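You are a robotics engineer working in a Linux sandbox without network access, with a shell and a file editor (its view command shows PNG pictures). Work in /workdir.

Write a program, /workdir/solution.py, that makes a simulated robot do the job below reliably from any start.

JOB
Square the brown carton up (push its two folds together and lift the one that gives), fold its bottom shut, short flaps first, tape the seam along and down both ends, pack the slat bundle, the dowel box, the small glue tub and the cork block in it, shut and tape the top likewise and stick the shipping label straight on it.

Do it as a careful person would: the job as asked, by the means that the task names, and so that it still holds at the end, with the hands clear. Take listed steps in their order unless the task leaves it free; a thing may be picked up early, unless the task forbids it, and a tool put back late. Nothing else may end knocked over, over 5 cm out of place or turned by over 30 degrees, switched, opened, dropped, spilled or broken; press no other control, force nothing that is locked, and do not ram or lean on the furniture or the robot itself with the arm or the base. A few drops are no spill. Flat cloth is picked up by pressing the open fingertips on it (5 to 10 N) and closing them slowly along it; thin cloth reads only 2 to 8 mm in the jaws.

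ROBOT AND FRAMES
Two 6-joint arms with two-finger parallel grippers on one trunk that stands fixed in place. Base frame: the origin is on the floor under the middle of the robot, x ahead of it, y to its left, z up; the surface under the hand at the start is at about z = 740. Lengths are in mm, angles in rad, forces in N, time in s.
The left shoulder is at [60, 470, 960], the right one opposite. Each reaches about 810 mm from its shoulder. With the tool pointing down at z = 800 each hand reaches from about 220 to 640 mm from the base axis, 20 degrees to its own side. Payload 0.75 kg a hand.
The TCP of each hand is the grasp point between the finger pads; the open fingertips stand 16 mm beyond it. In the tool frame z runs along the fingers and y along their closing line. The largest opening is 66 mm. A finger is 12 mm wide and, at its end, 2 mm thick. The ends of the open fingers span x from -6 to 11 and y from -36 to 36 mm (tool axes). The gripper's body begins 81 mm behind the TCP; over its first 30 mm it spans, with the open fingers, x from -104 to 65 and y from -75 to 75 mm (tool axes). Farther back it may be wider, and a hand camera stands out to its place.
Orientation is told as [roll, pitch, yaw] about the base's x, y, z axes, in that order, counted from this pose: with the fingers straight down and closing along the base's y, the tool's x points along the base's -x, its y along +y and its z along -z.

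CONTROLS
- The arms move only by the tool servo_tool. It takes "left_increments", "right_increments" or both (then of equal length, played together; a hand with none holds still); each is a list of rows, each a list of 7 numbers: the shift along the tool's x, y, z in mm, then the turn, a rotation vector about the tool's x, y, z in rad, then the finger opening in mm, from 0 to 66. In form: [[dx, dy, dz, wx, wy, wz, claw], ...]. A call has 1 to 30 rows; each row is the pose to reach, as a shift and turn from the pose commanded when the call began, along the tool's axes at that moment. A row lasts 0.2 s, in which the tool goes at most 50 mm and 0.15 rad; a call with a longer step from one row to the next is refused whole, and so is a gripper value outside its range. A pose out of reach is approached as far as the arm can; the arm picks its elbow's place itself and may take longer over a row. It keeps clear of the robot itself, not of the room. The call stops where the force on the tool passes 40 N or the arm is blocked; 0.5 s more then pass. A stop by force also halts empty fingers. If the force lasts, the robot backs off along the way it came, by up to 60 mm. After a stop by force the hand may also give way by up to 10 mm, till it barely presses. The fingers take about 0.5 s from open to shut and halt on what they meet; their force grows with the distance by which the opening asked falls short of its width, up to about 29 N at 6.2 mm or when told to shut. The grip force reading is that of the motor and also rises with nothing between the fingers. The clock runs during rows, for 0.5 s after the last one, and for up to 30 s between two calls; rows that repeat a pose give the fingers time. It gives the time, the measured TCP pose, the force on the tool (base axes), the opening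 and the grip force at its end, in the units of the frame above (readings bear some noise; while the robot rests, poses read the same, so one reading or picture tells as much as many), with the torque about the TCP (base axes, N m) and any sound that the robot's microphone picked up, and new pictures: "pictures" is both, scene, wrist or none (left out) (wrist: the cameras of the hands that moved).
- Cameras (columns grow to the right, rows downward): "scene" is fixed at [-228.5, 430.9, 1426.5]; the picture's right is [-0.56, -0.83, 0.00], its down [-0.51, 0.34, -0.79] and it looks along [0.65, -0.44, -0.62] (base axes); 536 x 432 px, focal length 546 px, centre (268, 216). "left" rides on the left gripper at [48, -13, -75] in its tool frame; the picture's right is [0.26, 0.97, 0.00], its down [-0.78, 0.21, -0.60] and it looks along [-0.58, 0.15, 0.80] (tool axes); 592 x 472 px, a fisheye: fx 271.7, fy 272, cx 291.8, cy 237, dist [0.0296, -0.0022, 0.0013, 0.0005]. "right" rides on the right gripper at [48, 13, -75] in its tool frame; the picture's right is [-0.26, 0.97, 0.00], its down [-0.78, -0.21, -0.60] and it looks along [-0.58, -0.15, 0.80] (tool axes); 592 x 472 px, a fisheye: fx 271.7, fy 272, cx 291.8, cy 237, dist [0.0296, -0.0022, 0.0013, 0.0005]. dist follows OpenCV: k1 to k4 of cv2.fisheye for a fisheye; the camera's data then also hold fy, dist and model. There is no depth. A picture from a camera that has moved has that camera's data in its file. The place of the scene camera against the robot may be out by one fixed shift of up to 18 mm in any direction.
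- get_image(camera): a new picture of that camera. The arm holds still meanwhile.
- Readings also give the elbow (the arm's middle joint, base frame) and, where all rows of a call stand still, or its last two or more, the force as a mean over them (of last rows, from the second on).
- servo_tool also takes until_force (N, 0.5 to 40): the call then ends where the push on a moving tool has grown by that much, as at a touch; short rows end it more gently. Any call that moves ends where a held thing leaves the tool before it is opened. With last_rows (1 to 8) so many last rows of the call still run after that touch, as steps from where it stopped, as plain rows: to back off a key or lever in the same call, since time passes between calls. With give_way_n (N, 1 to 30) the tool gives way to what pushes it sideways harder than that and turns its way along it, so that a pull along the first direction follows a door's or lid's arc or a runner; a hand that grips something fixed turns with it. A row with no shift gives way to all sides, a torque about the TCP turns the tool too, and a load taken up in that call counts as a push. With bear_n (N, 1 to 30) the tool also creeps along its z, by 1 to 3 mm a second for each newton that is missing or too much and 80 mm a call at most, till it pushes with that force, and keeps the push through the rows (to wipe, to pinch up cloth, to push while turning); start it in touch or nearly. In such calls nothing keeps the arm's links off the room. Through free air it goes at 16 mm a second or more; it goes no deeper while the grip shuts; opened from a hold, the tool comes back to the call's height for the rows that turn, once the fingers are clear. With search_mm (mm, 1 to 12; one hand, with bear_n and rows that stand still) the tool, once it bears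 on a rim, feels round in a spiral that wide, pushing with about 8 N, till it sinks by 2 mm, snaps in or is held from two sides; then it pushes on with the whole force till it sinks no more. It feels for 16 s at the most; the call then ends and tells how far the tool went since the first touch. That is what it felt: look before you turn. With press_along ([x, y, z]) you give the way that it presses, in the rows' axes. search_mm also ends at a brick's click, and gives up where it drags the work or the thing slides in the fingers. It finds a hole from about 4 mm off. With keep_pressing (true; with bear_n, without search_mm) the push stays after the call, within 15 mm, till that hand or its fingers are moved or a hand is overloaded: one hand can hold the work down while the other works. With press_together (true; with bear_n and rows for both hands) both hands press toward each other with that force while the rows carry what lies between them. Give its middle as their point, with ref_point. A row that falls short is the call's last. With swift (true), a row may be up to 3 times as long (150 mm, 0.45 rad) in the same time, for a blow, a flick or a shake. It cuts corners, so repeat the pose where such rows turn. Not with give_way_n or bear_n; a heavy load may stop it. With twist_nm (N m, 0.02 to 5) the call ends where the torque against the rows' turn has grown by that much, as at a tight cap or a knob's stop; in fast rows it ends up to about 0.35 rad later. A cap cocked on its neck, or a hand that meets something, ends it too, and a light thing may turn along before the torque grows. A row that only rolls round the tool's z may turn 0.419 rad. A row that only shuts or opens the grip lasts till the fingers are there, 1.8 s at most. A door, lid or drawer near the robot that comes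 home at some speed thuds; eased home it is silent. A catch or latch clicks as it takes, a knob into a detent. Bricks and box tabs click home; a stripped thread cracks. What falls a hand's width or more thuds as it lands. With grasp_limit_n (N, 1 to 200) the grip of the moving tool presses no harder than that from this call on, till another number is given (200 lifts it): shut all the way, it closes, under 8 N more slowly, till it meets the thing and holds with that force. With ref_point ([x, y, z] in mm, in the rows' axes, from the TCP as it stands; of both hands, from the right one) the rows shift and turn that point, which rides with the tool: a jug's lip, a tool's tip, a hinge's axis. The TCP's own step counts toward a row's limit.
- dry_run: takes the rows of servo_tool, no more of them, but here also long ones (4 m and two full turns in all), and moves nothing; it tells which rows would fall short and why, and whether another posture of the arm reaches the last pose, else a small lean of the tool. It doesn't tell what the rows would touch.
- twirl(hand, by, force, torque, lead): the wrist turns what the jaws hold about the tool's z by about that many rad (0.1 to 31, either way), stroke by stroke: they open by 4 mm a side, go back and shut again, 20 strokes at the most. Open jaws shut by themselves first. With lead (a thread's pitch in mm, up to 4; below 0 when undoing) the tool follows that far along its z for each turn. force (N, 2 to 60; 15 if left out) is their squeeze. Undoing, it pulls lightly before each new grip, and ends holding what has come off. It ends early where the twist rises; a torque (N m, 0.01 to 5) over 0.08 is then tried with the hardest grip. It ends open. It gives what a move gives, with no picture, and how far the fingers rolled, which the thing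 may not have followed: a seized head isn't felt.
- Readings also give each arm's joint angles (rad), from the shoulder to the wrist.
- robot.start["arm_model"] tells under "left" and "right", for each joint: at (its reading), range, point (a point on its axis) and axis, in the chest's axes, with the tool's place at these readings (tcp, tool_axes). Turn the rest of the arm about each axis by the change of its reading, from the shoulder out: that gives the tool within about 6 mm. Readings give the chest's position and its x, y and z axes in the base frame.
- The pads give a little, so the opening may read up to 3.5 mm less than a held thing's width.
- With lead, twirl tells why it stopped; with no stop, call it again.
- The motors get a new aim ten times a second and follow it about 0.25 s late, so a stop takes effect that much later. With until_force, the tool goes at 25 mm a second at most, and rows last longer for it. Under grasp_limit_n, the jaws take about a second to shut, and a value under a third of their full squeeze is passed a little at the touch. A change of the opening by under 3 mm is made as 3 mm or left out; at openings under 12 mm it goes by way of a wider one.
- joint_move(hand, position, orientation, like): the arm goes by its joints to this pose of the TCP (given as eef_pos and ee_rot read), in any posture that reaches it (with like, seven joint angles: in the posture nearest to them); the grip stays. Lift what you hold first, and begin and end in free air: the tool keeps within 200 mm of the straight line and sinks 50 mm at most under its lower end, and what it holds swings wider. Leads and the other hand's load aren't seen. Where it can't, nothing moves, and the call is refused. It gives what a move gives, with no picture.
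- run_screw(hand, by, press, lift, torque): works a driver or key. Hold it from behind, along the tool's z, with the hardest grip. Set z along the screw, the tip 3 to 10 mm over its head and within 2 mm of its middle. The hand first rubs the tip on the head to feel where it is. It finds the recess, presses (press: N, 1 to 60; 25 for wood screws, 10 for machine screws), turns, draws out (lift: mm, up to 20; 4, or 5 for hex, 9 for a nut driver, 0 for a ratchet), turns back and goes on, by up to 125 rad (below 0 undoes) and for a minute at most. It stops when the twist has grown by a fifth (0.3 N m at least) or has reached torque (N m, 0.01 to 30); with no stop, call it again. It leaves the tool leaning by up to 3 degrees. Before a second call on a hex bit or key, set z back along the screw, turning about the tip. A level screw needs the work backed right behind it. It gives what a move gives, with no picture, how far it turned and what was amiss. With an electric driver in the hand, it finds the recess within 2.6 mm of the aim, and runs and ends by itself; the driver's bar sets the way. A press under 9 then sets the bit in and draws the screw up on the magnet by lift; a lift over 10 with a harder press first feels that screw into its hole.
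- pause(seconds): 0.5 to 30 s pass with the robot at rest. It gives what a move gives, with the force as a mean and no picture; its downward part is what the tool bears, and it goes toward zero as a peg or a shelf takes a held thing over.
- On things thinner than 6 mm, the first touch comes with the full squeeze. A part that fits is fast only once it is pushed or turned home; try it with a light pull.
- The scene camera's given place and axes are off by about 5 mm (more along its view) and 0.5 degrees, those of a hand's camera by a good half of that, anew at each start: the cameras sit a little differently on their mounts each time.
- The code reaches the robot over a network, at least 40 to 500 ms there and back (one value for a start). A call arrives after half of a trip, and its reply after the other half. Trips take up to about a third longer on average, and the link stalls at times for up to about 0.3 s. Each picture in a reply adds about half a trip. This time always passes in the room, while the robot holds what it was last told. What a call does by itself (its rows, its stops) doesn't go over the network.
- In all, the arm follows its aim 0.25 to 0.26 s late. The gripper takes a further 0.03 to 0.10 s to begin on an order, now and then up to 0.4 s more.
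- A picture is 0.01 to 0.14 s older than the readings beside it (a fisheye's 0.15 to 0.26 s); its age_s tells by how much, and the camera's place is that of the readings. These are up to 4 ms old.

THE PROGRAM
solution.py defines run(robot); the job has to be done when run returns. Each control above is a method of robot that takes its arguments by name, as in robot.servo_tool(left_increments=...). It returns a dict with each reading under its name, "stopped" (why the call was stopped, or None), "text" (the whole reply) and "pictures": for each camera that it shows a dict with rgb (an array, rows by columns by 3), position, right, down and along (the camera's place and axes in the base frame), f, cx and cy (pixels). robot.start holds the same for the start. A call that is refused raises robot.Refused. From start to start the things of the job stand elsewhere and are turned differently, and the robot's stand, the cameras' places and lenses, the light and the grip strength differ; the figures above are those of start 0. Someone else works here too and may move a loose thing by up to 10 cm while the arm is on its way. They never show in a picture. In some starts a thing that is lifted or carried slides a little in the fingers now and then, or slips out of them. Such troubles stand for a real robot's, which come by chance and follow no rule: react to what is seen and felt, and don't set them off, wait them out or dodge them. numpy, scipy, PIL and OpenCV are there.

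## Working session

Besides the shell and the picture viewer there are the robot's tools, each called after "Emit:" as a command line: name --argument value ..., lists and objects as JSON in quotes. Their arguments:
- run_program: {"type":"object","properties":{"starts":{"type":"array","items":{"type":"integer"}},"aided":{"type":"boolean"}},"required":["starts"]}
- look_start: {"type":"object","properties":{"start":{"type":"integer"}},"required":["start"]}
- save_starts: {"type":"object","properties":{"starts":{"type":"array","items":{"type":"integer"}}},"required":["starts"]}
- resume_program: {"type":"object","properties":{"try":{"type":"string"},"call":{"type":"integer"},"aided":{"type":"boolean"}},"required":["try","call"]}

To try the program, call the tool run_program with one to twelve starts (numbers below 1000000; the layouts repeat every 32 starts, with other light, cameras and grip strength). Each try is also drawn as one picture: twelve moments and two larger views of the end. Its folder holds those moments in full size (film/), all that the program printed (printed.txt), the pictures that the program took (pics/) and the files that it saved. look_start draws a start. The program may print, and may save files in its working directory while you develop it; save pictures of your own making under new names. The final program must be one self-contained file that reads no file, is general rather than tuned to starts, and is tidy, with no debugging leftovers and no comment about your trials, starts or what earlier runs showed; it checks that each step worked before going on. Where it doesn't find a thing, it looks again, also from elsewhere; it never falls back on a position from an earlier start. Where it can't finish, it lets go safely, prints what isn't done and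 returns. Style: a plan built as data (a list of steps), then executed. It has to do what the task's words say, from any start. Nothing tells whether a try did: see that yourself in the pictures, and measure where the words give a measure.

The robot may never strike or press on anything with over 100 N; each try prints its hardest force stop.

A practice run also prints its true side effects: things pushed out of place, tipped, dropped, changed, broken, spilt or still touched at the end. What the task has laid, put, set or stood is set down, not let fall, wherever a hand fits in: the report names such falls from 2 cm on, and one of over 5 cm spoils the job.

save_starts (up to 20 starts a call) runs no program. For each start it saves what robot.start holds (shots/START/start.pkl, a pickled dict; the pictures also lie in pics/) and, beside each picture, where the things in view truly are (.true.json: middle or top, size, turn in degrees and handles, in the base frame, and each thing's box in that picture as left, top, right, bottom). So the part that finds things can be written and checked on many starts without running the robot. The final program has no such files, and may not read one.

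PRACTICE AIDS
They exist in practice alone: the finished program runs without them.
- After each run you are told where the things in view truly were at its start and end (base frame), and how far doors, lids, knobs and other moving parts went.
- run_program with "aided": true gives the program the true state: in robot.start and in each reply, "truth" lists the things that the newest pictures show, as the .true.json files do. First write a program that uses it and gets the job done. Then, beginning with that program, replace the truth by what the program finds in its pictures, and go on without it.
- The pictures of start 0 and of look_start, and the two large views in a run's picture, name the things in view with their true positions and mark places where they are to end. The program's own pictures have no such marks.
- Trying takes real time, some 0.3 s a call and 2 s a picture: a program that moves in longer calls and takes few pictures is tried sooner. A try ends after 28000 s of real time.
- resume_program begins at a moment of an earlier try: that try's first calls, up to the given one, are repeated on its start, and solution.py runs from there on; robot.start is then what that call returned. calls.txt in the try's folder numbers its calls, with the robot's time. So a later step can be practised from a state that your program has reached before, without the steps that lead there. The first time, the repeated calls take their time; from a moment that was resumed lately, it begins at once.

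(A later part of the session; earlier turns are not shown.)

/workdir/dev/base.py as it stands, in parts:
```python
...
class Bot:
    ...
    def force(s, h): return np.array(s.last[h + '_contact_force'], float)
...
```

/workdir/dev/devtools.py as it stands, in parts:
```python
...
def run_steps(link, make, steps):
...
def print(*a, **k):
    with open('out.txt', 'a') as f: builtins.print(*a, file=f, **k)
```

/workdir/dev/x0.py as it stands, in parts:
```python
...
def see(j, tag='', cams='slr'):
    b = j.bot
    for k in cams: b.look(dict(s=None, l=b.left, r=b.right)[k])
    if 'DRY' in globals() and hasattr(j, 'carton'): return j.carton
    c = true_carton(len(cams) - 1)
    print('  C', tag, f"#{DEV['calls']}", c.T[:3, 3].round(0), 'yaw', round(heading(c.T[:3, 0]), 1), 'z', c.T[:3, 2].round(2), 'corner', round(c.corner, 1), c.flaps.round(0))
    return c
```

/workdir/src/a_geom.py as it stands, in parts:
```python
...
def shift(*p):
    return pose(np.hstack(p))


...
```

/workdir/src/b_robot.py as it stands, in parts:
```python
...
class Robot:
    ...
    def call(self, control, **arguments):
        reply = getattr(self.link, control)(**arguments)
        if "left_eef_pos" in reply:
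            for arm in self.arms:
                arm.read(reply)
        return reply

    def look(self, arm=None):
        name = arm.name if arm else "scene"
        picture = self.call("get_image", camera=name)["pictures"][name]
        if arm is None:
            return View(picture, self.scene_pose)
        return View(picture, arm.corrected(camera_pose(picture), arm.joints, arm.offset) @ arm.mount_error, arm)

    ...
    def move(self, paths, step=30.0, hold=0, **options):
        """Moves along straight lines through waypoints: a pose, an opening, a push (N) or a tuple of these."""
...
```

```bash
cd /workdir && cat dev/devtools.py dev/x0.py dev/x1_square.py dev/x1.py dev/x3.py; cat mk.sh out.sh dry.py
```

```text
import pickle, os, glob, time, traceback
np.set_printoptions(precision=2, suppress=True, linewidth=200)
LOG = []; TRUTH = {}; DEV = dict(calls=0, quiet=True, time=0)
_call = Robot.call
def _devcall(self, control, **a):
    r = _call(self, control, **a)
    DEV['calls'] += 1
    DEV['time'] = r.get('time', DEV['time'])
    for t in r.get('truth') or []: TRUTH[t['name']] = dict(t, seen=DEV['calls'])
    extra = [l for l in r['text'].split('\n') if not l.startswith(('left_', 'right_', 'time', 'chest', 'taken', 'stops so far', 'left joints', 'right joints'))]
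    extra += [l for l in r['text'].split('\n') if l.startswith(('left_', 'right_')) and l.split(':')[0].split('_', 1)[1] not in ('eef_pos', 'ee_rot', 'contact_force', 'mean force', 'ft_torque', 'width', 'gripper_force', 'joint angles', 'elbow')]
    if extra or r['stopped']: print('  !', DEV['calls'], r['stopped'], extra)
    return r
Robot.call = _devcall
_play = Robot.play
def _devplay(self, tracks, **o):
    before = {a.name: a.q for a in tracks}
    r = _play(self, tracks, **o)
    LOG.append(('play', DEV['calls'], {a.name: dict(q0=before[a.name], rows=np.array([x[0] for x in tracks[a]]), trim=a.trim.copy(), q=a.joints + a.offset, now=a.now, aim=a.aim, force=a.force, torque=a.torque, width=a.width, stopped=r) for a in tracks}))
    return r
Robot.play = _devplay
_look = Robot.look
def _devlook(self, arm=None):
    v = _look(self, arm)
    LOG.append(('view', DEV['calls'], dict({k: x for k, x in vars(v).items() if k != 'arm'}, name=arm.name if arm else 'scene', truth=dict(TRUTH), step=DEV.get('step'), hands={a.name: (a.now, a.joints + a.offset, a.width) for a in self.arms})))
    return v
Robot.look = _devlook
def st(tag, *arms):
    for a in arms:
        print(f"{tag} #{DEV['calls']} {a.name[0]}", a.now[:3, 3].round(0), 'err', (a.now - a.aim)[:3, 3].round(1), np.degrees(rotvec(a.now @ inv(a.aim))).round(1), 'F', a.force.round(0), 'w', a.width, a.squeeze)
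def tr(tag='', *more):
    o = []
    for n, t in TRUTH.items():
        if t['seen'] < DEV['calls']: continue
        if 'now' in t: o.append(''.join(w[0] for w in n.split()[2:]) + f"={t['now']:.0f}")
        elif n == 'brown carton' or any(m in n for m in more): o.insert(0, f"{n.split()[-1]} {t['centre']} yaw {t['yaw']} tilt {t['tilt']}")
    print('  T', tag, f"#{DEV['calls']}", ' '.join(o))
def dump_state(job):
    link = job.bot.link; job.bot.link = None
    try: s = pickle.dumps(_flat(job))
    finally: job.bot.link = link
    return s
def _flat(o, memo=None):
    memo = {} if memo is None else memo
    if type(o).__name__ in globals() and hasattr(o, '__dict__') and type(o) is globals()[type(o).__name__]:
        if id(o) in memo: return ('@ref', id(o))
        memo[id(o)] = 1; return ('@obj', id(o), type(o).__name__, {k: _flat(v, memo) for k, v in vars(o).items()})
    if isinstance(o, dict): return ('@dict', [(_flat(k, memo), _flat(v, memo)) for k, v in o.items()])
    if isinstance(o, (list, tuple)): return ('@seq', type(o), [_flat(v, memo) for v in o])
    return o
def _unflat(o, memo):
    if not isinstance(o, tuple): return o
    if o[0] == '@ref': return memo[o[1]]
    if o[0] == '@dict': return {_unflat(k, memo): _unflat(v, memo) for k, v in o[1]}
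    if o[0] == '@seq': return o[1](_unflat(v, memo) for v in o[2])
    x = memo[o[1]] = object.__new__(globals()[o[2]])
    for k, v in o[3].items(): x.__dict__[k] = _unflat(v, memo)
    return x
def checkpoint(job, name):
    pickle.dump((dump_state(job), DEV['calls'], dict(TRUTH), name), open(f"ck_{DEV['time']:.1f}_{job.bot.right.reading[0, 3]:.0f}.pkl", 'wb'))
    print(f"CK {name} call {DEV['calls']} t={DEV['time']:.0f}")
def restore(link):
    """job and the name of the last finished step, if this is a resumed try"""
    for t in link.start.get('truth') or []: TRUTH[t['name']] = dict(t, seen=0)
    if link.start['time'] < 0.3: return None, None
    fs = [(abs(float(f.split('_')[-2]) - link.start['time']) + abs(float(f.split('_')[-1][:-4]) - link.start['right_eef_pos'][0]) // 2, -os.path.getmtime(f), f) for f in glob.glob('/workdir/runs/*/ck_*.pkl') if f.split('/')[-2].split('start')[1].split('_')[0] == os.getcwd().split('start')[1].split('_')[0]]
    f = min(fs); s, DEV['calls'], t, name = pickle.load(open(f[2], 'rb')); print('restored', f[2][14:], name, round(f[0], 2))
    for k, v in t.items(): TRUTH.setdefault(k, v)
    job = _unflat(pickle.loads(s), {}); job.bot.link = link
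    for a in job.bot.arms:
        a.read(link.start)
        for k in ('push', 'pushing'): a.__dict__.setdefault(k, np.zeros(3))
        a.__dict__.setdefault('cargo', np.zeros((0, 4))); a.__dict__.setdefault('synced', False)
    return job, name
def run_steps(link, make, steps):
    job, done = restore(link)
    if job is None: job = make(link)
    names = steps.split()
    try:
        for s in names[names.index(done) + 1 if done else 0:]:
            DEV['step'] = s; globals()[s](job); checkpoint(job, s)
    except Failure as e: print('FAILURE', DEV['step'], e)
    except Exception: print(traceback.format_exc()[-900:])
    finally: pickle.dump(LOG, open('log.pkl', 'wb'))
import builtins
def print(*a, **k):
    with open('out.txt', 'a') as f: builtins.print(*a, file=f, **k)
class Job:
    def __init__(s, link): s.bot = Robot(link)
SURVEY = [[0.77, -0.03, 1.59, -0.14, 0.86, 0.88], [1.37, -0.2, 2.03, -1.02, 1.28, -1.73], [-0.17, 0.7, 0.85, 0.93, 1.87, -1.22], [-0.09, 0.35, 1.66, 1.17, 1.0, -1.04],
          [-0.44, -0.2, 2.4, 1.33, 1.08, -1.23], [-0.15, 0.55, 1.68, 1.53, 1.42, 1.19], [0.7, 0.15, 1.98, 1.29, -0.57, 2.6], [0.45, 0.1, 2.22, -1.01, -0.53, 2.23]]
def cal(j):
    b = j.bot; views = []
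    for a in b.arms: b.jump(a, HOME)
    views.append(b.look())
    for q in SURVEY:
        b.swing({a: [vec(*q)] for a in b.arms}, hold=3); st('v', *b.arms)
        views += [b.look(a) for a in b.arms]
    b.swing({a: [HOME] for a in b.arms}, hold=2); st('home', *b.arms)
    t = time.process_time(); calibrate(b, views); print('cpu', time.process_time() - t)

BIAS = vec(0, -5, 2)
def true_pose(name):
    t = TRUTH[name]; return pose(t['centre'] + BIAS, rot(Z, t['yaw']))
ITEMS = ['slat bundle', 'dowel box', 'small glue tub', 'cork block']
def things(*skip):
    out = [(true_pose(n), vec(*TRUTH[n]['size'])) for n in ITEMS + ['red tape gun'] if n not in skip]
    return out + [(true_pose('shipping label') @ shift(0, 14, -37), vec(120, 146, 76)), (pose((797, 0, 873), rot(Y, 30)), vec(10, 420, 300))]
def lying():
    a = TRUTH[max((n for n in TRUTH if n.endswith(('left wall', 'right wall'))), key=lambda n: TRUTH[n]['seen'])]['now']
    return Carton(true_pose('brown carton') @ pose((75 * cosd(a), 0, 1.5 + 75 * sind(a)), axes(-Y, y=Z)), a)
def approach(b, options, scenes, now):
    m, picks = choose(options, scenes); print('  pick', round(m, 1), picks and {a.name: (p[0], p[1][0]) for a, p in picks.items()})
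    if m < 0:
        for a, p in (picks or {}).items():
            for q, s in zip(p[1], scenes): why(a, q, options[a][0], s)
        raise Failure('no way')
    for a, (i, qs) in picks.items():
        if a.opening != options[a][0]: b.go(a, float(options[a][0]))
        travel(b, a, qs[0], now)
    return [p[0] for p in picks.values()]
def leaning(tilts, azs, rolls):
    return [rot(Z, az) @ rot(Y, t) @ rot(Z, r) @ DOWN for t in tilts for az in azs for r in rolls]
def watch(b, arm, target, scene, azs, els=(35, 50, 20), dists=(230, 300)):
    """put arm's camera on the side az (heading from the target to the eye)"""
    paths = []
    for d in dists:
      for az in azs:
        for el in els:
          u = vec(cosd(el) * cosd(az), cosd(el) * sind(az), sind(el))
          for r in (0, 180, 90, -90):
            R = axes(-u, x=Z) @ rot(Z, r) @ rot(Y, 15)
            paths.append([pose(target + d * u, R) @ shift(-arm.mount[:3, 3])])
    approach(b, {arm: (66, paths)}, [scene], scene)
def gun_now(tag=''):
    t = TRUTH['red tape gun']; print('  gun', tag, t['seen'] == DEV['calls'], t['centre'], t['yaw'], t['tilt'], t['handles'], t['foot_top_z'])
def why(arm, q, opening, scene):
    B = arm_balls(arm, q, opening); d = [scene.distance(x[None]) for x in B]; k = len(FINGER_BALLS) + int(np.argmin(d[len(FINGER_BALLS):]))
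    print('   why', arm.name, 'ease', round(ease(arm, q)), 'ball', B[k].round(), apply(inv(arm.fk(q)), B[k, :3]).round(), round(d[k]))

def true_carton(since=3):
    fresh = {n[13:]: t for n, t in TRUTH.items() if n.startswith('brown carton') and 'centre' in t and t['seen'] >= max(x['seen'] for x in TRUTH.values()) - since}
    sides = ['back', 'right', 'front', 'left']
    a = [180 - t['now'] if n == 'back wall' else t['now'] for n, t in fresh.items() if n.endswith('wall')]
    names = [s + ' wall' if s != 'front' else '' for s in sides] + [f'{s} {e} flap' for e in ('bottom', 'top') for s in sides]
    c = Carton(np.eye(4), np.mean(a) if a else 90, [TRUTH.get('brown carton ' + n, {}).get('now', 0) for n in names[4:]])
    P = np.array([(T[:3, 3], fresh[n]['centre'] + BIAS) for n, (T, _) in zip(names, c.boxes()) if n in fresh]); m = P.mean(0)
    U, _, V = np.linalg.svd((P[:, 1] - m[1]).T @ (P[:, 0] - m[0])); R = U @ np.diag([1, 1, np.linalg.det(U @ V)]) @ V
    return c.changed(T=pose(m[1] - R @ m[0], R))
def see(j, tag='', cams='slr'):
    b = j.bot
    for k in cams: b.look(dict(s=None, l=b.left, r=b.right)[k])
    if 'DRY' in globals() and hasattr(j, 'carton'): return j.carton
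    c = true_carton(len(cams) - 1)
    print('  C', tag, f"#{DEV['calls']}", c.T[:3, 3].round(0), 'yaw', round(heading(c.T[:3, 0]), 1), 'z', c.T[:3, 2].round(2), 'corner', round(c.corner, 1), c.flaps.round(0))
    return c
RR = lambda t: axes(vec(0, sind(t), -cosd(t)), x=-X)
def wall(): return TRUTH['brown carton left wall']['now'], TRUTH['brown carton back wall']['now']
def square(j):
    b = j.bot; L, R = b.arms
    RL = RR(-35)
    pad = lambda y, z, t=15: tip_at(vec(433, y, z), RR(t)) @ shift(0, 33, 0)
    b.move({L: [(tip_at(vec(433, 215, 850), RL), 0), tip_at(vec(433, 200, 755), RL)], R: [(pad(-205, 880), 66), pad(-200, 760)]}, hold=2)
    b.move({L: [tip_at(vec(433, 192, 741), RL)], R: [pad(-200, 740)]}, step=4, hold=3)
    print('table', apply(L.now, Z * TIP), apply(R.now, (0, -33, TIP)))
    for z in (748, 750, 752, 754):
        b.go(R, pad(-198, z), step=6, hold=1); b.go(R, pad(-176, z), step=6, hold=1)
        print(z, 'contact', apply(R.now, (0, -33, TIP)))
        L.push, R.push = -22 * Y, 22 * Y
        b.move({R: [R.aim], L: [L.aim]}, hold=8)
        if b.go(R, pad(-176, z + 20), step=4, hold=3): break
        st(z, L, R); b.look(R); tr(wall())
        if wall()[1] < 176: return
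        L.push, R.push = 0 * Y, 0 * Y
        b.move({R: [pad(-176, z)], L: [L.aim]}, step=4, hold=4)
    raise Failure('no')
def more(j):
    b = j.bot; L, R = b.arms
    dy = lambda a: -np.interp(a, (10, 98), (0, 130))
    P = lambda a, r=150: tip_at(vec(436, -32 + dy(a) - r * cosd(a), 746 + r * sind(a)), RR(15 + min(a, 100) / 4)) @ shift(0, 33, 0)
    tip = apply(L.aim, Z * TIP); Q = lambda a: tip_at(tip + (0, dy(a), 2), RR(-np.interp(a, (45, 85), (35, 48))))
    L.push, R.push = -6 * Y, 6 * Y
    A = (20, 30, 45); b.move({R: list(map(P, A)), L: list(map(Q, A))}, step=6)
    L.push, R.push = -6 * Y, 3 * Y - 8 * Z
    A = (60, 70, 82, 90, 98); b.move({R: list(map(P, A)), L: list(map(Q, A))}, step=8, hold=2); st(98, L, R); b.look(R); tr(wall())
    R.push = -10 * Z; L.push = 0 * Y; b.move({L: [L.aim], R: [R.aim]}, hold=3)
    b.go(L, shift(0, 15, 3) @ L.aim, shift(0, 130, 40) @ L.aim, shift(0, 250, 150) @ L.aim, step=15); b.look(L); tr(wall())
    R.push = -5 * Z
    b.go(R, *map(P, (105, 110, 120, 130, 140)), step=8, hold=2); st(140, R); b.look(L); tr(wall())
    b.go(R, *map(P, (130, 120, 110, 100)), step=8, hold=2); st(100, R); b.look(L); tr(wall())
    R.push = 0 * Z; b.go(R, P(95, 152), P(88, 170), P(80, 230), step=6, hold=2); b.look(L); tr(wall()); b.look()
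def run(link): run_steps(link, Job, 'cal square more')
def on_wall(W, tilt, roll, back=0, spin=0):
    """fingertips on the wall's outer face, their line along the wall's z"""
    return W @ turn(Y, spin) @ tip_at(Y * (BOARD + 6 * abs(sind(tilt)) + back), rot(Z, tilt) @ axes(-Y, y=Z) @ rot(Z, roll))
def poke(W, R, back=0):
    """closed tips on the wall's outer face"""
    n = W[:3, 1]
    return tip_at(W[:3, 3] + n * (BOARD + back + abs(n @ R[:, :2]) @ (6, 2)), R)
def stand(j):
    b = j.bot; L, R = b.arms
    for a in b.arms: a.push = 0 * Z
    c = see(j); goal = planar(420, -55, -45, 742 + 120.5)
    high = pose((*c.T[:2, 3], 950), c.T[:3, :3])
    over = shift(0, 0, 70) @ goal
    Ts = [c.T, c.T, high, high @ turn(X, 45), high @ turn(X, 90), over, goal, goal]
    if Ts[4][2, 2] < 0: Ts[3:5] = high @ turn(X, -45), high @ turn(X, -90)
    cs = [c.changed(T=T, corner=90) for T in Ts]; scenes = [Solids(things() + x.boxes()) for x in cs]
    backs = (40, 0, 0, 0, 0, 0, 0, 40); wall = {L: 3, R: 1}
    W = {a: [x.walls()[wall[a]][0] @ shift(25 * a.side, 0, 5) for x in cs] for a in b.arms}
    plans = [(r, (t0, t0, t1, t1, t1, t2, t2, t2)) for t0 in (15, -15, 30, -30, 42, -42) for t2 in (0, 20, -20, 40, -40) for t1 in (0, t0, t2) for r in (0, 180)]
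    lefts = [[on_wall(w, t, p[0], k, 90) for w, t, k in zip(W[L], p[1], backs)] for p in plans]
    rplans = [(el, r, az) for el in (25, 35, 45) for r in (0, 180, 90, -90) for az in (0, -20, -35)]
    rights = [[poke(w, axes(rot(Z, az * u) @ (-unit(w[:3, 1] * (1, 1, 0)) * cosd(el) - Z * sind(el)), x=Z) @ rot(Z, r), k) for w, k, u in zip(W[R], backs, (0, 0, 0, 0, 0, 1, 1, 1))] for el, r, az in rplans]
    il, ir = approach(b, {L: (46, lefts), R: (0, rights)}, scenes, scenes[0]); print(plans[il], rplans[ir], W[L][0][:3, 3], W[R][0][:3, 3])
    P = {L: lefts[il], R: rights[ir]}
    F = lambda a, k, f=6: -f * cs[k].walls()[wall[a]][0][:3, 1]
    b.move({a: [P[a][0]] for a in P}, hold=1); b.settle(L, R)
    b.move({a: [P[a][1]] + [F(a, 1, f) for f in np.linspace(0, 6, 25)] for a in P}, step=6, hold=2); st('sq', L, R); see(j, 'sq')
    b.move({a: [(P[a][k], F(a, k)) for k in (2,)] for a in P}, step=15, hold=1); st('up', L, R); see(j, 'up', 'sr'); b.call('pause', seconds=5); see(j, 'wait', 'sr')
    b.move({a: [(P[a][k], F(a, k)) for k in (3, 4, 5)] for a in P}, step=12, hold=2); st('over', L, R); see(j, 'over')
    b.move({a: [P[a][6]] for a in P}, step=8, hold=2); st('down', L, R); see(j, 'down')
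    b.move({a: [0 * Z, P[a][7]] for a in P}, step=6, hold=2); j.carton = cs[-1]; j.carton = see(j, 'free')
def run(link): run_steps(link, Job, 'cal square more stand')
ROLLER = vec(141.5, -51, 0)
GUN_BALLS = np.array([(35, 8, 0, 58), (138, -48, 0, 26), (120, -25, 0, 28), (85, -25, 0, 36)], float)
def gun_pose(p, t, theta):
    """roller centre at p, travel t, handle leaning forward by theta"""
    return pose(p, axes(np.cross(Z, t), x=-cosd(theta) * Z - sind(theta) * t)) @ shift(-ROLLER)
def gpick(j):
    b = j.bot; L, R = b.arms
    b.look(); G = j.gun_home = true_pose('red tape gun'); gun_now()
    sc = Solids(things('red tape gun') + getattr(j, 'carton', None).boxes() if hasattr(j, 'carton') else things('red tape gun') + lying().boxes())
    P = G @ pose(vec(-46, -17, 2), axes(vec(1, 0, -1), y=Y))
    U = lambda h: shift(0, 0, h) @ P
    approach(b, {R: (40, [[U(60), P]])}, [sc, sc], sc)
    b.go(R, U(35), hold=2); b.settle(R); b.go(R, P, step=12, hold=2); b.settle(R)
    b.go(R, 0., hold=4); st('grip', R)
    j.grip = inv(P) @ G
    R.load = (0.35, apply(j.grip, (5, 0, 0))); R.cargo = np.c_[apply(j.grip, GUN_BALLS[:, :3]), GUN_BALLS[:, 3]]
    b.go(R, U(30), step=8); b.go(R, U(150), hold=2); st('up', R)
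TT = vec(cosd(72), sind(72), 0)
def gready(j):
    b = j.bot; L, R = b.arms
    sc = Solids(things('red tape gun') + lying().boxes())
    H = lambda y, z, th=12: gun_pose(vec(420, -160, z) + TT * (y + 160), TT, th) @ inv(j.grip)
    RL = axes(vec(.8, -1, -1.2), x=Z)
    approach(b, {L: (66, [[tip_at(vec(340, 0, z), RL) for z in (820, 752)]])}, [sc, sc], sc)
    b.go(L, tip_at(vec(340, 0, 765), RL)); L.push = -8 * Z; b.go(L, tip_at(vec(340, 0, 750), RL), step=4, hold=2); st('pin', L)
    approach(b, {R: (0, [[H(-160, 820), H(-160, 765), H(-40, 765)]])}, [sc] * 3, sc)
    b.settle(R); st('ready', R); b.look(L); gun_now(); print(apply(R.now @ j.grip, (0, 0, 0)) - BIAS); b.look()
def glay(j):
    b = j.bot; L, R = b.arms
    H = lambda y, z, th=12: gun_pose(vec(420, -160, z) + TT * (y + 160), TT, th) @ inv(j.grip)
    def see(tag):
        st(tag, R); b.look(L); gun_now(R.torque); print('   ', apply(R.now @ j.grip, (0, 0, 0)) - BIAS, [(n, t) for n, t in TRUTH.items() if 'tape' in n and 'gun' not in n])
    b.go(R, H(-160, 775), step=10); R.push = -5 * Z; b.go(R, H(-160, 760), step=4, hold=3); see('down')
    b.go(R, H(-130, 760), step=6, hold=2); see('30')
    b.go(R, H(-70, 760), step=6, hold=2); see('90')
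    R.push = 0 * Z
    b.go(R, H(-60, 790), step=6, hold=2); see('lift'); b.look()
    b.go(R, H(-50, 765), step=6, hold=2); see('down')
    for th in (0, -20, -40, -55, -65):
        b.go(R, H(-50, 768, th), step=10, hold=2); see(th)
    b.go(R, H(-30, 775, -65), step=6, hold=2); see('pull')
    b.go(R, H(-30, 840, -40), step=10, hold=2); see('away'); b.look()
def run(link): run_steps(link, Job, 'cal gpick gready glay')
#!/bin/bash
cd /workdir; cat src/*.py dev/devtools.py $(for f in "$@"; do echo dev/$f.py; done) > solution.py; python3 -m py_compile solution.py
#!/bin/bash
cd /workdir; n=$(ls runs | tail -1 | cut -c1-3); for d in runs/${n}_*; do echo "== $d"; tail -${1:-60} $d/out.txt | cut -c1-${2:-170}; done
"""dry.py RUN STEP : runs solution.py kinematically from the checkpoint after STEP in run RUN"""
import sys, glob, os, builtins
exec(compile(open('/workdir/solution.py').read(), 'solution.py', 'exec'))
print = builtins.print; os.chdir('/tmp'); DRY = True
def restore(link):
    for f in glob.glob(f'/workdir/runs/{sys.argv[1].zfill(3)}*/ck_*.pkl'):
        s, DEV['calls'], t, name = pickle.load(open(f, 'rb'))
        if name == sys.argv[2]: break
    else: raise SystemExit('no such checkpoint')
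    TRUTH.update(t); job = _unflat(pickle.loads(s), {})
    for a in job.bot.arms:
        for k in ('push', 'pushing'): a.__dict__.setdefault(k, np.zeros(3))
        a.__dict__.setdefault('cargo', np.zeros((0, 4))); a.__dict__.setdefault('synced', False)
    return job, name
ROWS = [0]
def _set(a, q):
    a.q, a.aim, a.joints = q, a.fk(q), q - a.offset; a.reading = a.fk(a.joints)
def play(self, tracks, **o):
    ROWS[0] += max(map(len, tracks.values())) + 3
    for a, rows in tracks.items():
        for q, w, a.push in rows:
            d = gap(a.aim, a.fk(q))
            if d[0] > 48 or d[1] > 8.3 or abs(q - a.q).max() > .5: print('LONG ROW', a.name, d, q - a.q)
            _set(a, q); a.opening = a.width = w
    return None
def jump(self, a, q): _set(a, q); a.synced = True; ROWS[0] += 8
Robot.play, Robot.jump, Robot.look, Robot.call = play, jump, lambda *a: None, lambda *a, **k: dict(text='', stopped=None)
st = tr = gun_now = lambda *a: None
checkpoint = lambda j, n: print('ok', n, ROWS[0] / 5)
run(None)
```

```bash
cd /workdir && cat o2.py; ls runs | tail -12; ls runs/038*; cat shots/15/pics/*.true.json | head -c 3500
```

```text
import glob, pickle, os, json, sys
for f in sorted(glob.glob('/workdir/src/*.py')): exec(compile(open(f).read(), f, 'exec'))
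np.set_printoptions(precision=2, suppress=True, linewidth=200)
def shot(s):
    d = pickle.load(open(f'/workdir/shots/{s}/start.pkl', 'rb')); th = {}
    for c in ['scene', 'left', 'right']:
        for t in json.load(open(f'/workdir/shots/{s}/pics/000_{c}.true.json'))['things']: th.setdefault(t['name'], dict(t))
    return d, th
def rundir(n=None, s='*'):
    if n is None: n = max(int(d.split('_')[0]) for d in os.listdir('/workdir/runs'))
    return sorted(glob.glob(f"/workdir/runs/{int(n):03d}_start{s}") or glob.glob(f"/workdir/runs/{int(n):03d}_*"))[0]
def runlog(n=None, s='*'): return pickle.load(open(rundir(n, s) + '/log.pkl', 'rb'))
def save(im, n='a'): cv2.imwrite(f'/workdir/v/{n}.png', im[..., ::-1] if im.ndim == 3 else im)
def tile(ims, cols):
    H=max(i.shape[0] for i in ims); W=max(i.shape[1] for i in ims); cols=min(cols,len(ims)); rows=(len(ims)+cols-1)//cols
    M=np.zeros((rows*H,cols*W,3),np.uint8)
    for k,i in enumerate(ims): M[k//cols*H:k//cols*H+i.shape[0],k%cols*W:k%cols*W+i.shape[1]]=i if i.ndim==3 else i[...,None]
    return M
_d = shot(15)[0]; LA, RA = Arm('left', _d), Arm('right', _d)
def views_of(n=None, s='*'):
    out = []
    for k, c, d in runlog(n, s):
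        if k == 'view':
            v = object.__new__(View); v.__dict__.update(d); v.call = c; v.arm = {'left': LA, 'right': RA}.get(v.name); out.append(v)
    return out
def label(im, t):
    im = np.ascontiguousarray(im).copy(); cv2.putText(im, str(t), (3, 14), 0, .5, (255, 255, 0), 1); return im
def panels(T, wall=2, flaps={}):
    """dict name -> (pose, size) ; pose origin at panel centre"""
    out = {}; t = 3.5
    P = T @ shift(-110, 0, t / 2)
    for name, w, a in (('f', 220, wall), ('r', 150, 180 - wall), ('b', 220, wall), ('l', 150, 0)):
        M = P @ shift(w / 2, 0, -t / 2); h = 45.5 if w == 220 else 42
        out[name + 'w'] = (M, vec(w, 2 * h, t))
        for e, s in (('b', -1), ('t', 1)):
            out[name + e + 'f'] = (M @ shift(0, s * h, 0) @ turn(X, s * flaps.get(name + e + 'f', 0)) @ shift(0, s * 37.5, 0), vec(w - 6, 75, t))
        P = P @ shift(w, 0, 0) @ turn(Y, -a)
    return out
def draw_box(im, v, T, size, col=(0, 255, 0), sc=1):
    c = np.array([[x, y, z] for x in (-.5, .5) for y in (-.5, .5) for z in (-.5, .5)]) * size
    for i in range(8):
        for k in (1, 2, 4):
            if not i & k:
                p = (v.project(apply(T, np.linspace(c[i], c[i | k], 12))) + .5) * sc - .5
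                cv2.polylines(im, [np.clip(p * 16, -1e6, 1e6).astype(np.int32)], False, col, 1, cv2.LINE_AA, 4)
def up(im, sc): return cv2.resize(im, None, fx=sc, fy=sc, interpolation=cv2.INTER_CUBIC if sc > 1 else cv2.INTER_AREA)
def show(n, calls, cols=3, sc=1, crop=None, s='*'):
    ims = []
    for v in views_of(n, s):
        if calls is None or v.call in calls:
            im = v.rgb if crop is None else v.rgb[crop[1]:crop[3], crop[0]:crop[2]]
            ims.append(label(up(im, sc), f'{v.call}{v.name}'))
    save(tile(ims, cols))
def rectify(v, T, x0, x1, y0, y1, sc=3, grid=20):
    xs, ys = np.arange(x0, x1, 1 / sc), np.arange(y1, y0, -1 / sc)
    G = np.stack([*np.meshgrid(xs, ys), np.zeros((len(ys), len(xs)))], -1)
    uv = v.project(apply(T, G)).astype(np.float32); im = cv2.remap(v.rgb, uv[..., 0], uv[..., 1], cv2.INTER_CUBIC)
    if grid:
        for x in range(int(np.ceil(x0 / grid)) * grid, int(x1), grid):
            cv2.putText(im, str(x), (int((x - x0) * sc) - 8, 10), 0, .35, (255, 255, 0), 1)
            for y in range(int(np.ceil(y0 / grid)) * grid, int(y1), grid):
                cv2.circle(im, (int((x - x0) * sc), int((y1 - y) * sc)), 1, (0, 255, 0), -1)
                cv2.putText(im, str(y), (0, int((y1 - y) * sc) + 4), 0, .35, (255, 255, 0), 1)
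    return im
027_start15
028_start15
029_start15
030_start15
031_start15
032_start15
033_start15
034_start15
035_start15
036_start15
037_start15
038_start15
calls.txt
ck_162.9_571.pkl
film
film.png
log.pkl
out.txt
pics
printed.txt
solution.py
{"time_s": 0.0, "things": [{"name": "brown carton", "centre": [433.0, 75.0, 742.0], "size": [220.0, 91.0, 4.0], "yaw": -90.0, "tilt": 0, "foot_top_z": [740.0, 743.0], "box": [71, 6, 230, 138]}, {"name": "slat bundle", "centre": [451.0, 364.0, 755.0], "size": [140.0, 46.0, 30.0], "yaw": -178.0, "tilt": 0, "foot_top_z": [740.0, 770.0], "box": [335, 54, 433, 189]}, {"name": "brown carton inside", "top": [393.0, 75.0, 818.0], "size": [208.0, 138.0], "yaw": -90.0}, {"name": "dowel box", "centre": [431.0, 476.0, 757.0], "size": [85.0, 52.0, 34.0], "yaw": 71.0, "tilt": 0, "foot_top_z": [740.0, 774.0], "box": [418, 91, 503, 177]}, {"name": "small glue tub", "centre": [609.0, 54.0, 757.0], "size": [55.0, 55.0, 34.0], "yaw": 3.0, "tilt": 0, "foot_top_z": [740.0, 774.0]}, {"name": "cork block", "centre": [610.0, 206.0, 754.0], "size": [90.0, 50.0, 28.0], "yaw": 98.0, "tilt": 0, "foot_top_z": [740.0, 768.0], "box": [185, 196, 258, 241]}, {"name": "shipping label", "centre": [493.0, -445.0, 815.0], "size": [76.0, 114.0, 0.0], "yaw": -90.0, "tilt": 0, "foot_top_z": [814.0, 816.0]}, {"name": "brown carton back bottom flap", "centre": [349.0, -75.0, 751.0], "handles": [[319.0, -110.0, 751.0]], "moves": "turns", "axis": [0.0, -1.0, 0.0], "pivot": [387.0, -75.0, 751.0], "now": 0.0, "shut_open": [90.0, 0.0], "box": [-3, -59, 138, 79]}, {"name": "brown carton back wall", "centre": [433.0, -75.0, 751.0], "moves": "turns", "axis": [-1.0, 0.0, 0.0], "pivot": [433.0, -185.0, 749.0], "now": 178.0, "shut_open": [90.0, 0.0], "box": [-21, -5, 132, 150]}, {"name":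 "brown carton left wall", "centre": [433.0, 110.0, 748.0], "moves": "turns", "axis": [-1.0, 0.0, 0.0], "pivot": [433.0, 35.0, 749.0], "now": 2.0, "shut_open": [90.0, 0.0], "box": [71, 7, 229, 136]}, {"name": "brown carton left top flap", "centre": [513.0, 110.0, 748.0], "handles": [[543.0, 110.0, 748.0]], "moves": "turns", "axis": [0.0, 1.0, -0.03], "pivot": [475.0, 110.0, 748.0], "now": 0.0, "shut_open": [90.0, 0.0], "box": [88, 88, 214, 183]}, {"name": "brown carton left bottom flap", "centre": [353.0, 110.0, 748.0], "handles": [[323.0, 86.0, 749.0]], "moves": "turns", "axis": [0.0, -1.0, 0.03], "pivot": [391.0, 110.0, 748.0], "now": 0.0, "shut_open": [90.0, 0.0], "box": [60, -61, 239, 75]}, {"name": "brown carton front bottom flap", "centre": [349.0, 75.0, 742.0], "handles": [[319.0, 111.0, 742.0]], "moves": "turns", "axis": [0.0, 1.0, 0.0], "pivot": [387.0, 75.0, 742.0], "now": 0.0, "shut_open": [90.0, 0.0], "box": [58, -63, 240, 73]}, {"name": "brown carton back top flap", "centre": [517.0, -75.0, 751.0], "handles": [[547.0, -75.0, 751.0]], "moves": "turns", "axis": [0.0, 1.0, 0.0], "pivot": [479.0, -75.0, 751.0], "now": 0.0, "shut_open": [90.0, 0.0], "box": [-19, 70, 119, 189]}, {"name": "brown carton front top flap", "centre": [517.0, 75.0, 742.0], "handles": [[547.0, 75.0, 742.0]], "moves": "turns", "axis": [0.0, -1.0, 0.0], "pivot": [479.0, 75.0, 742.0], "now": 0.0, "shut_open": [90.0, 0.0], "box": [87, 90, 215, 184]}, {"name": "red tape gun", "centre": [462.0, -291.0, 769.0], "size": [307.0, 125.0, 58.0], "yaw": 10.0, "tilt": 0, "foot_top_z": [740.0, 798.0], "handles": [[373.0, -324.0, 769.0]], "box": [-23, 121, -9, 166]}]}{"time_s": 0.0, "things": [{"name": "brown carton", "centre": [433.0, 75.0, 742.0], "size": [220.0, 91.0, 4.0], "yaw": -90.0, "tilt": 0, "foot_top_z":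 [740.0, 743.0]}, {"name": "slat bundle", "centre": [451.0, 364.0, 755.0], "size": [140.0, 46.0, 30.0], "yaw": -178.0, "tilt": 
```

View /workdir/runs/038_start15/film.png

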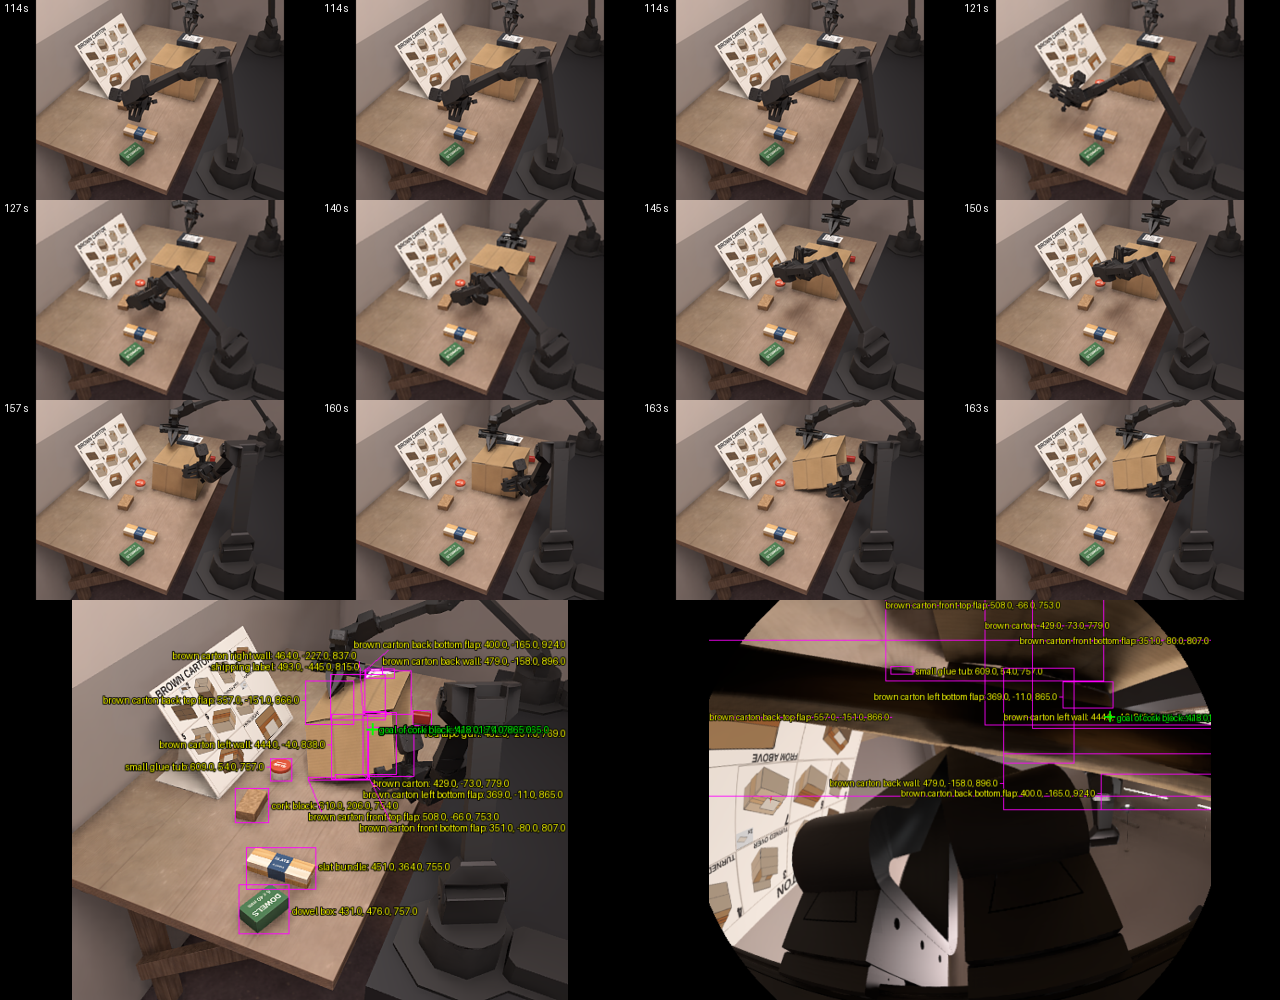

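```bash
cd /workdir && cat runs/038_start15/out.txt | cut -c1-200; cat runs/037_start15/out.txt | cut -c1-200; cat dev/x4.py
```

```text
restored 033_start15/ck_113.9_439.pkl more 0.2
  C  #65 [437. -68. 820.] yaw -88.8 z [-1.   -0.02  0.  ] corner 82.2 [ 0.  0.  0.  0.  0. -0.  0.  0.]
  pick 7.6 {'left': (98, array([ 0.39,  1.08,  1.25, -1.65, -1.66, -0.76])), 'right': (5, array([ 0.13,  0.56,  1.97,  1.39,  1.16, -2.47]))}
(0, (-30, -30, -30, -30, -30, 20, 20, 20)) (25, 180, -35) [430.14  41.41 844.84] [ 434.78 -178.55  845.13]
sq #77 l [439.  63. 844.] err [ 1.5  1.4 -0.9] [0.1 0.3 0.2] F [-3. 10.  3.] w 46.5 0.1
sq #77 r [ 436. -199.  850.] err [ 1.3  0.1 -2. ] [-0.1  0.2 -0.3] F [-4. -7.  2.] w 0.0 24.4
  C sq #80 [436. -69. 821.] yaw -90.7 z [-1.    0.01  0.  ] corner 89.8 [ 0.  0.  0.  0.  0. -0.  0.  0.]
up #81 l [425.  51. 974.] err [-13.1 -10.9  -1.1] [ 0.1  0.3 -1.5] F [-2.  1. -4.] w 46.5 0.0
up #81 r [ 428. -187.  982.] err [-7.  11.8  0.4] [0.2 0.  1.4] F [ 0. -1. -4.] w 0.0 24.5
  C up #83 [431. -82. 820.] yaw -89.0 z [-1.   -0.02 -0.  ] corner 82.2 [ 0.  0.  0.  0.  0. -0.  0.  0.]
  C wait #86 [431. -82. 820.] yaw -89.0 z [-1.   -0.02 -0.  ] corner 82.2 [ 0.  0.  0.  0.  0. -0.  0.  0.]
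over #87 l [349.  55. 944.] err [ 3.4 -0.2  1.4] [-0.4 -0.4  0.1] F [-0.  1. -5.] w 46.5 0.0
over #87 r [ 506. -116.  944.] err [-17.   18.2  -0.1] [0.1 0.6 2.7] F [-9. -4.  1.] w 0.0 24.1
  C over #90 [431. -82. 820.] yaw -89.0 z [-1.   -0.02  0.  ] corner 82.2 [ 0.  0.  0.  0.  0. -0.  0.  0.]
down #91 l [349.  56. 875.] err [3.9 0.9 2.1] [-0.4 -0.2  0.6] F [-2.  4.  5.] w 46.5 0.1
down #91 r [ 521. -122.  907.] err [-1.7 11.9 32.3] [ 2.3 -2.   0.8] F [ 0. -5. 24.] w 0.0 24.3
  C down #94 [437. -87. 823.] yaw -89.1 z [-1.   -0.02  0.08] corner 78.4 [ 0.  0.  0.  0.  2. -1.  5.  0.]
  C free #98 [ 454. -120.  839.] yaw -84.7 z [-0.94 -0.09  0.34] corner 53.3 [ 0.  0.  0.  0.  2. -1.  3.  0.]
CK stand call 98 t=163
restored 033_start15/ck_113.9_439.pkl more 0.2
  C  #65 [437. -68. 820.] yaw -88.8 z [-1.   -0.02  0.  ] corner 82.2 [ 0.  0.  0.  0.  0. -0.  0.  0.]
  pick 7.6 {'left': (98, array([ 0.39,  1.08,  1.25, -1.65, -1.66, -0.76])), 'right': (5, array([ 0.13,  0.56,  1.97,  1.39,  1.16, -2.47]))}
(0, (-30, -30, -30, -30, -30, 20, 20, 20)) (25, 180, -35) [430.14  41.41 844.84] [ 434.78 -178.55  845.13]
  C pre #79 [438. -69. 820.] yaw -88.8 z [-1.   -0.02 -0.  ] corner 82.2 [ 0.  0.  0.  0.  0. -0.  0.  0.]
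0.7 [array([-1.,  1.,  1.]), array([-1., -0., -0.])]   C  #82 [438. -69. 820.] yaw -88.8 z [-1.   -0.02 -0.  ] corner 82.2 [ 0.  0.  0.  0.  0. -0.  0.  0.]
0.85 [array([-1.,  1., -0.]), array([-1., -1., -1.])]   C  #85 [437. -68. 820.] yaw -88.8 z [-1.   -0.02  0.  ] corner 82.2 [ 0.  0.  0.  0.  0. -0.  0.  0.]
1 [array([-2.,  2., -0.]), array([ 1., -2., -2.])]   C  #88 [437. -67. 820.] yaw -89.1 z [-1.   -0.02  0.  ] corner 82.4 [ 0.  0.  0.  0.  0. -0.  0.  0.]
1.5 [array([-0.,  2.,  0.]), array([ 2., -2., -2.])]   C  #91 [438. -68. 820.] yaw -89.6 z [-1.   -0.01 -0.  ] corner 84.2 [ 0.  0.  0.  0.  0. -0.  0.  0.]
wait [array([0., 2., 0.]), array([ 2., -2., -2.])]   C  #94 [438. -68. 821.] yaw -89.8 z [-1. -0.  0.] corner 85.3 [ 0.  0.  0.  0.  0. -0.  0.  0.]
3 [array([0., 1., 0.]), array([ 2., -1., -2.])]   C  #97 [438. -69. 820.] yaw -90.0 z [-1. -0. -0.] corner 86.8 [ 0.  0.  0.  0.  0. -0.  0.  0.]
wait [array([ 0.,  1., -0.]), array([ 2., -1., -2.])]   C  #100 [438. -68. 821.] yaw -90.0 z [-1. -0. -0.] corner 87.0 [ 0.  0.  0.  0.  0. -0.  0.  0.]
4.5 [array([ 0.,  1., -0.]), array([ 1., -1., -2.])]   C  #103 [437. -69. 821.] yaw -90.2 z [-1.  0.  0.] corner 89.7 [ 0.  0.  0.  0.  0. -0.  0.  0.]
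wait [array([ 0.,  1., -0.]), array([ 1., -1., -2.])]   C  #106 [437. -69. 821.] yaw -90.2 z [-1.  0.  0.] corner 89.7 [ 0.  0.  0.  0.  0. -0.  0.  0.]
6 [array([ 0.,  1., -0.]), array([ 1., -1., -2.])]   C  #109 [437. -69. 821.] yaw -90.2 z [-1.  0.  0.] corner 89.7 [ 0.  0.  0.  0.  0. -0.  0.  0.]
wait [array([ 0.,  1., -0.]), array([ 1., -1., -2.])]   C  #112 [437. -69. 821.] yaw -90.2 z [-1.  0.  0.] corner 89.7 [ 0.  0.  0.  0.  0. -0.  0.  0.]
CK stand call 112 t=160
def on_wall(W, tilt, roll, back=0, spin=0):
    """fingertips on the wall's outer face, their line along the wall's z"""
    return W @ turn(Y, spin) @ tip_at(Y * (BOARD + 6 * abs(sind(tilt)) + back), rot(Z, tilt) @ axes(-Y, y=Z) @ rot(Z, roll))
def poke(W, R, back=0):
    """closed tips on the wall's outer face"""
    n = W[:3, 1]
    return tip_at(W[:3, 3] + n * (BOARD + back + abs(n @ R[:, :2]) @ (6, 2)), R)
def stand(j):
    b = j.bot; L, R = b.arms
    for a in b.arms: a.push = 0 * Z
    c = see(j); goal = planar(420, -55, -45, 742 + 120.5)
    high = pose((*c.T[:2, 3], 950), c.T[:3, :3])
    over = shift(0, 0, 70) @ goal
    Ts = [c.T, c.T, high, high @ turn(X, 45), high @ turn(X, 90), over, goal, goal]
    if Ts[4][2, 2] < 0: Ts[3:5] = high @ turn(X, -45), high @ turn(X, -90)
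    cs = [c.changed(T=T, corner=90) for T in Ts]; scenes = [Solids(things() + x.boxes()) for x in cs]
    backs = (40, 0, 0, 0, 0, 0, 0, 40); wall = {L: 3, R: 1}
    W = {a: [x.walls()[wall[a]][0] @ shift(25 * a.side, 0, 5) for x in cs] for a in b.arms}
    plans = [(r, (t0, t0, t1, t1, t1, t2, t2, t2)) for t0 in (15, -15, 30, -30, 42, -42) for t2 in (0, 20, -20, 40, -40) for t1 in (0, t0, t2) for r in (0, 180)]
    lefts = [[on_wall(w, t, p[0], k, 90) for w, t, k in zip(W[L], p[1], backs)] for p in plans]
    rplans = [(el, r, az) for el in (25, 35, 45) for r in (0, 180, 90, -90) for az in (0, -20, -35)]
    rights = [[poke(w, axes(rot(Z, az * u) @ (-unit(w[:3, 1] * (1, 1, 0)) * cosd(el) - Z * sind(el)), x=Z) @ rot(Z, r), k) for w, k, u in zip(W[R], backs, (0, 0, 0, 0, 0, 1, 1, 1))] for el, r, az in rplans]
    il, ir = approach(b, {L: (46, lefts), R: (0, rights)}, scenes, scenes[0]); print(plans[il], rplans[ir], W[L][0][:3, 3], W[R][0][:3, 3])
    P = {L: lefts[il], R: rights[ir]}
    F = lambda a, k, f=12: -f * cs[k].walls()[wall[a]][0][:3, 1]
    b.move({a: [P[a][0]] for a in P}, hold=1); b.settle(L, R)
    see(j, 'pre')
    def both(tag): print(tag, [((a.now - a.aim)[:3, 3].round(0)) for a in b.arms], end=' '); see(j, '', 'sr')
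    for k in (.7, .85, 1):
        b.move({a: [blend(P[a][0], P[a][1], k)] for a in P}, step=4, hold=2); both(k)
    for f in (1.5, 3, 4.5, 6):
        b.move({a: [F(a, 1, f)] for a in P}, hold=1); both(f); b.call('pause', seconds=3); both('wait')
def run(link): run_steps(link, Job, 'cal square more stand')
```

```bash
cd /workdir && cat > dev/x4.py <<'EOF'
def lift(j):
    b = j.bot; L, R = b.arms
    def both(tag): print(tag, [((a.now - a.aim)[:3, 3].round(0), a.force.round(0)) for a in b.arms], end=' '); see(j, '', 'sr')
    for dz in (4, 4, 4, 8, 10, 10, 20):
        b.move({a: [shift(0, 0, dz) @ a.aim] for a in b.arms}, step=4, hold=2); both(dz)
    b.call('pause', seconds=5); both('wait'); b.look(L)
def run(link): run_steps(link, Job, 'cal square more stand lift')
EOF
./mk.sh x0 x4
```

```text
(no output)
```

Emit:
resume_program --try "037_start15" --call 112 --aided true

```text
start 15: the program ran to its end; ended at 177 s after 25 calls; force stops 0; side effects: pk carton back is still touched; pk carton left is still touched; picture: runs/039_start15/film.png
truly, at the start (base frame, mm): brown carton middle [433.0, 75.0, 742.0], turned -90.0 degrees; slat bundle middle [451.0, 364.0, 755.0], turned -178.0 degrees; brown carton inside top [393.0, 75.0, 818.0], turned -90.0 degrees; dowel box middle [431.0, 476.0, 757.0], turned 71.0 degrees; small glue tub middle [609.0, 54.0, 757.0], turned 3.0 degrees; cork block middle [610.0, 206.0, 754.0], turned 98.0 degrees; shipping label middle [493.0, -445.0, 815.0], turned -90.0 degrees; brown carton back bottom flap middle [349.0, -75.0, 751.0], turned to 0.0 degrees (shut 90.0, open 0.0); brown carton back wall middle [433.0, -75.0, 751.0], turned to 178.0 degrees (shut 90.0, open 0.0); brown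 carton left wall middle [433.0, 110.0, 748.0], turned to 2.0 degrees (shut 90.0, open 0.0); brown carton left top flap middle [513.0, 110.0, 748.0], turned to 0.0 degrees (shut 90.0, open 0.0); brown carton left bottom flap middle [353.0, 110.0, 748.0], turned to 0.0 degrees (shut 90.0, open 0.0); brown carton front bottom flap middle [349.0, 75.0, 742.0], turned to 0.0 degrees (shut 90.0, open 0.0); brown carton back top flap middle [517.0, -75.0, 751.0], turned to 0.0 degrees (shut 90.0, open 0.0); brown carton front top flap middle [517.0, 75.0, 742.0], turned to 0.0 degrees (shut 90.0, open 0.0); red tape gun middle [462.0, -291.0, 769.0], turned 10.0 degrees
truly, at the end (base frame, mm): brown carton middle [433.0, -67.0, 768.0], turned -89.0 degrees; slat bundle middle [451.0, 364.0, 755.0], turned -178.0 degrees; dowel box middle [431.0, 476.0, 757.0], turned 71.0 degrees; cork block middle [610.0, 206.0, 754.0], turned 98.0 degrees; shipping label middle [493.0, -445.0, 815.0], turned -90.0 degrees; brown carton left wall middle [431.0, 41.0, 871.0], turned to 103.7 degrees (shut 90.0, open 0.0); brown carton left top flap middle [511.0, 43.0, 871.0], turned to 0.0 degrees (shut 90.0, open 0.0); brown carton left bottom flap middle [351.0, 40.0, 871.0], turned to 0.0 degrees (shut 90.0, open 0.0); brown carton right wall middle [435.0, -176.0, 820.0], turned to 103.7 degrees (shut 90.0, open 0.0); brown carton back wall middle [433.0, -68.0, 922.0], turned to 76.3 degrees (shut 90.0, open 0.0); brown carton right bottom flap middle [355.0, -178.0, 819.0], turned to 0.2 degrees (shut 90.0, open 0.0); brown carton right top flap middle [514.0, -175.0, 819.0], turned to -0.0 degrees (shut 90.0, open 0.0); brown carton back bottom flap middle [349.0, -69.0, 922.0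], turned to 0.0 degrees (shut 90.0, open 0.0); brown carton back top flap middle [516.0, -66.0, 922.0], turned to 0.0 degrees (shut 90.0, open 0.0); red tape gun middle [462.0, -291.0, 769.0], turned 10.0 degrees; brown carton front bottom flap middle [349.0, -69.0, 769.0], turned to 0.3 degrees (shut 90.0, open 0.0)
truly, parts that move: brown carton back bottom flap turns from 90 (shut) to 0 (open) degrees: 0 at the start, 0 to 0 on the way, 0 at the end; brown carton back wall turns from 90 (shut) to 0 (open) degrees: 178 at the start, 76.3 to 178 on the way, 76.3 at the end; brown carton left wall turns from 90 (shut) to 0 (open) degrees: 2 at the start, 2 to 103.7 on the way, 103.7 at the end; brown carton left top flap turns from 90 (shut) to 0 (open) degrees: 0 at the start, 0 to 0 on the way, 0 at the end; brown carton left bottom flap turns from 90 (shut) to 0 (open) degrees: 0 at the start, 0 to 0 on the way, 0 at the end; brown carton front bottom flap turns from 90 (shut) to 0 (open) degrees: 0 at the start, 0 to 0.3 on the way, 0.3 at the end; brown carton back top flap turns from 90 (shut) to 0 (open) degrees: 0 at the start, 0 to 0 on the way, 0 at the end; brown carton front top flap turns from 90 (shut) to 0 (open) degrees: 0 at the start, 0 to 0.4 on the way, 0.4 at the end
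```

```bash
cd /workdir && ./out.sh 30 260 | sed 's/array//g; s/\[ 0\.  0\..*//'
```

```text
== runs/039_start15
restored 037_start15/ck_160.2_447.pkl stand 0.1
4 [(([-0.,  1., -3.]), ([10.,  2., -8.])), (([ 1., -1.,  0.]), ([ 7., -5., -5.]))]   C  #115 [437. -69. 821.] yaw -90.0 z [-1.  0.  0.] corner 89.7 
4 [(([ 0.,  1., -2.]), ([10.,  2., -8.])), (([-1., -1., -1.]), ([ 7., -5., -6.]))]   C  #118 [437. -69. 823.] yaw -90.1 z [-1.  0.  0.] corner 91.0 
4 [(([-1.,  1., -2.]), ([ 9.,  2., -7.])), (([-0., -0., -2.]), ([ 7., -5., -5.]))]   C  #121 [437. -69. 826.] yaw -90.1 z [-1.  0.  0.] corner 92.4 
8 [(([-1.,  0., -2.]), ([ 9.,  2., -7.])), (([-1., -1., -3.]), ([ 3., -5., -5.]))]   C  #124 [436. -69. 830.] yaw -90.2 z [-1.  0.  0.] corner 94.5 
10 [(([-0., -0., -0.]), ([10.,  2., -6.])), (([-2.,  0., -2.]), ([ 4., -5., -4.]))]   C  #127 [436. -69. 835.] yaw -90.2 z [-1.  0.  0.] corner 97.7 
10 [(([-2., -1.,  0.]), ([10.,  2., -6.])), (([-2.,  1., -0.]), ([ 2., -6., -5.]))]   C  #130 [436. -70. 841.] yaw -89.7 z [-1.   -0.01 -0.  ] corner 100.8 
20 [(([-6., -5., -0.]), ([ 9., -1., -5.])), (([-4.,  6., -1.]), ([ 0., -3., -5.]))]   C  #133 [433. -73. 846.] yaw -89.2 z [-1.   -0.01 -0.  ] corner 103.6 
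wait [(([-7., -6.,  1.]), ([ 8., -0., -5.])), (([-3.,  6.,  0.]), ([ 0., -3., -5.]))]   C  #136 [433. -72. 847.] yaw -89.0 z [-1.   -0.02 -0.  ] corner 103.7 
CK lift call 137 t=177
```

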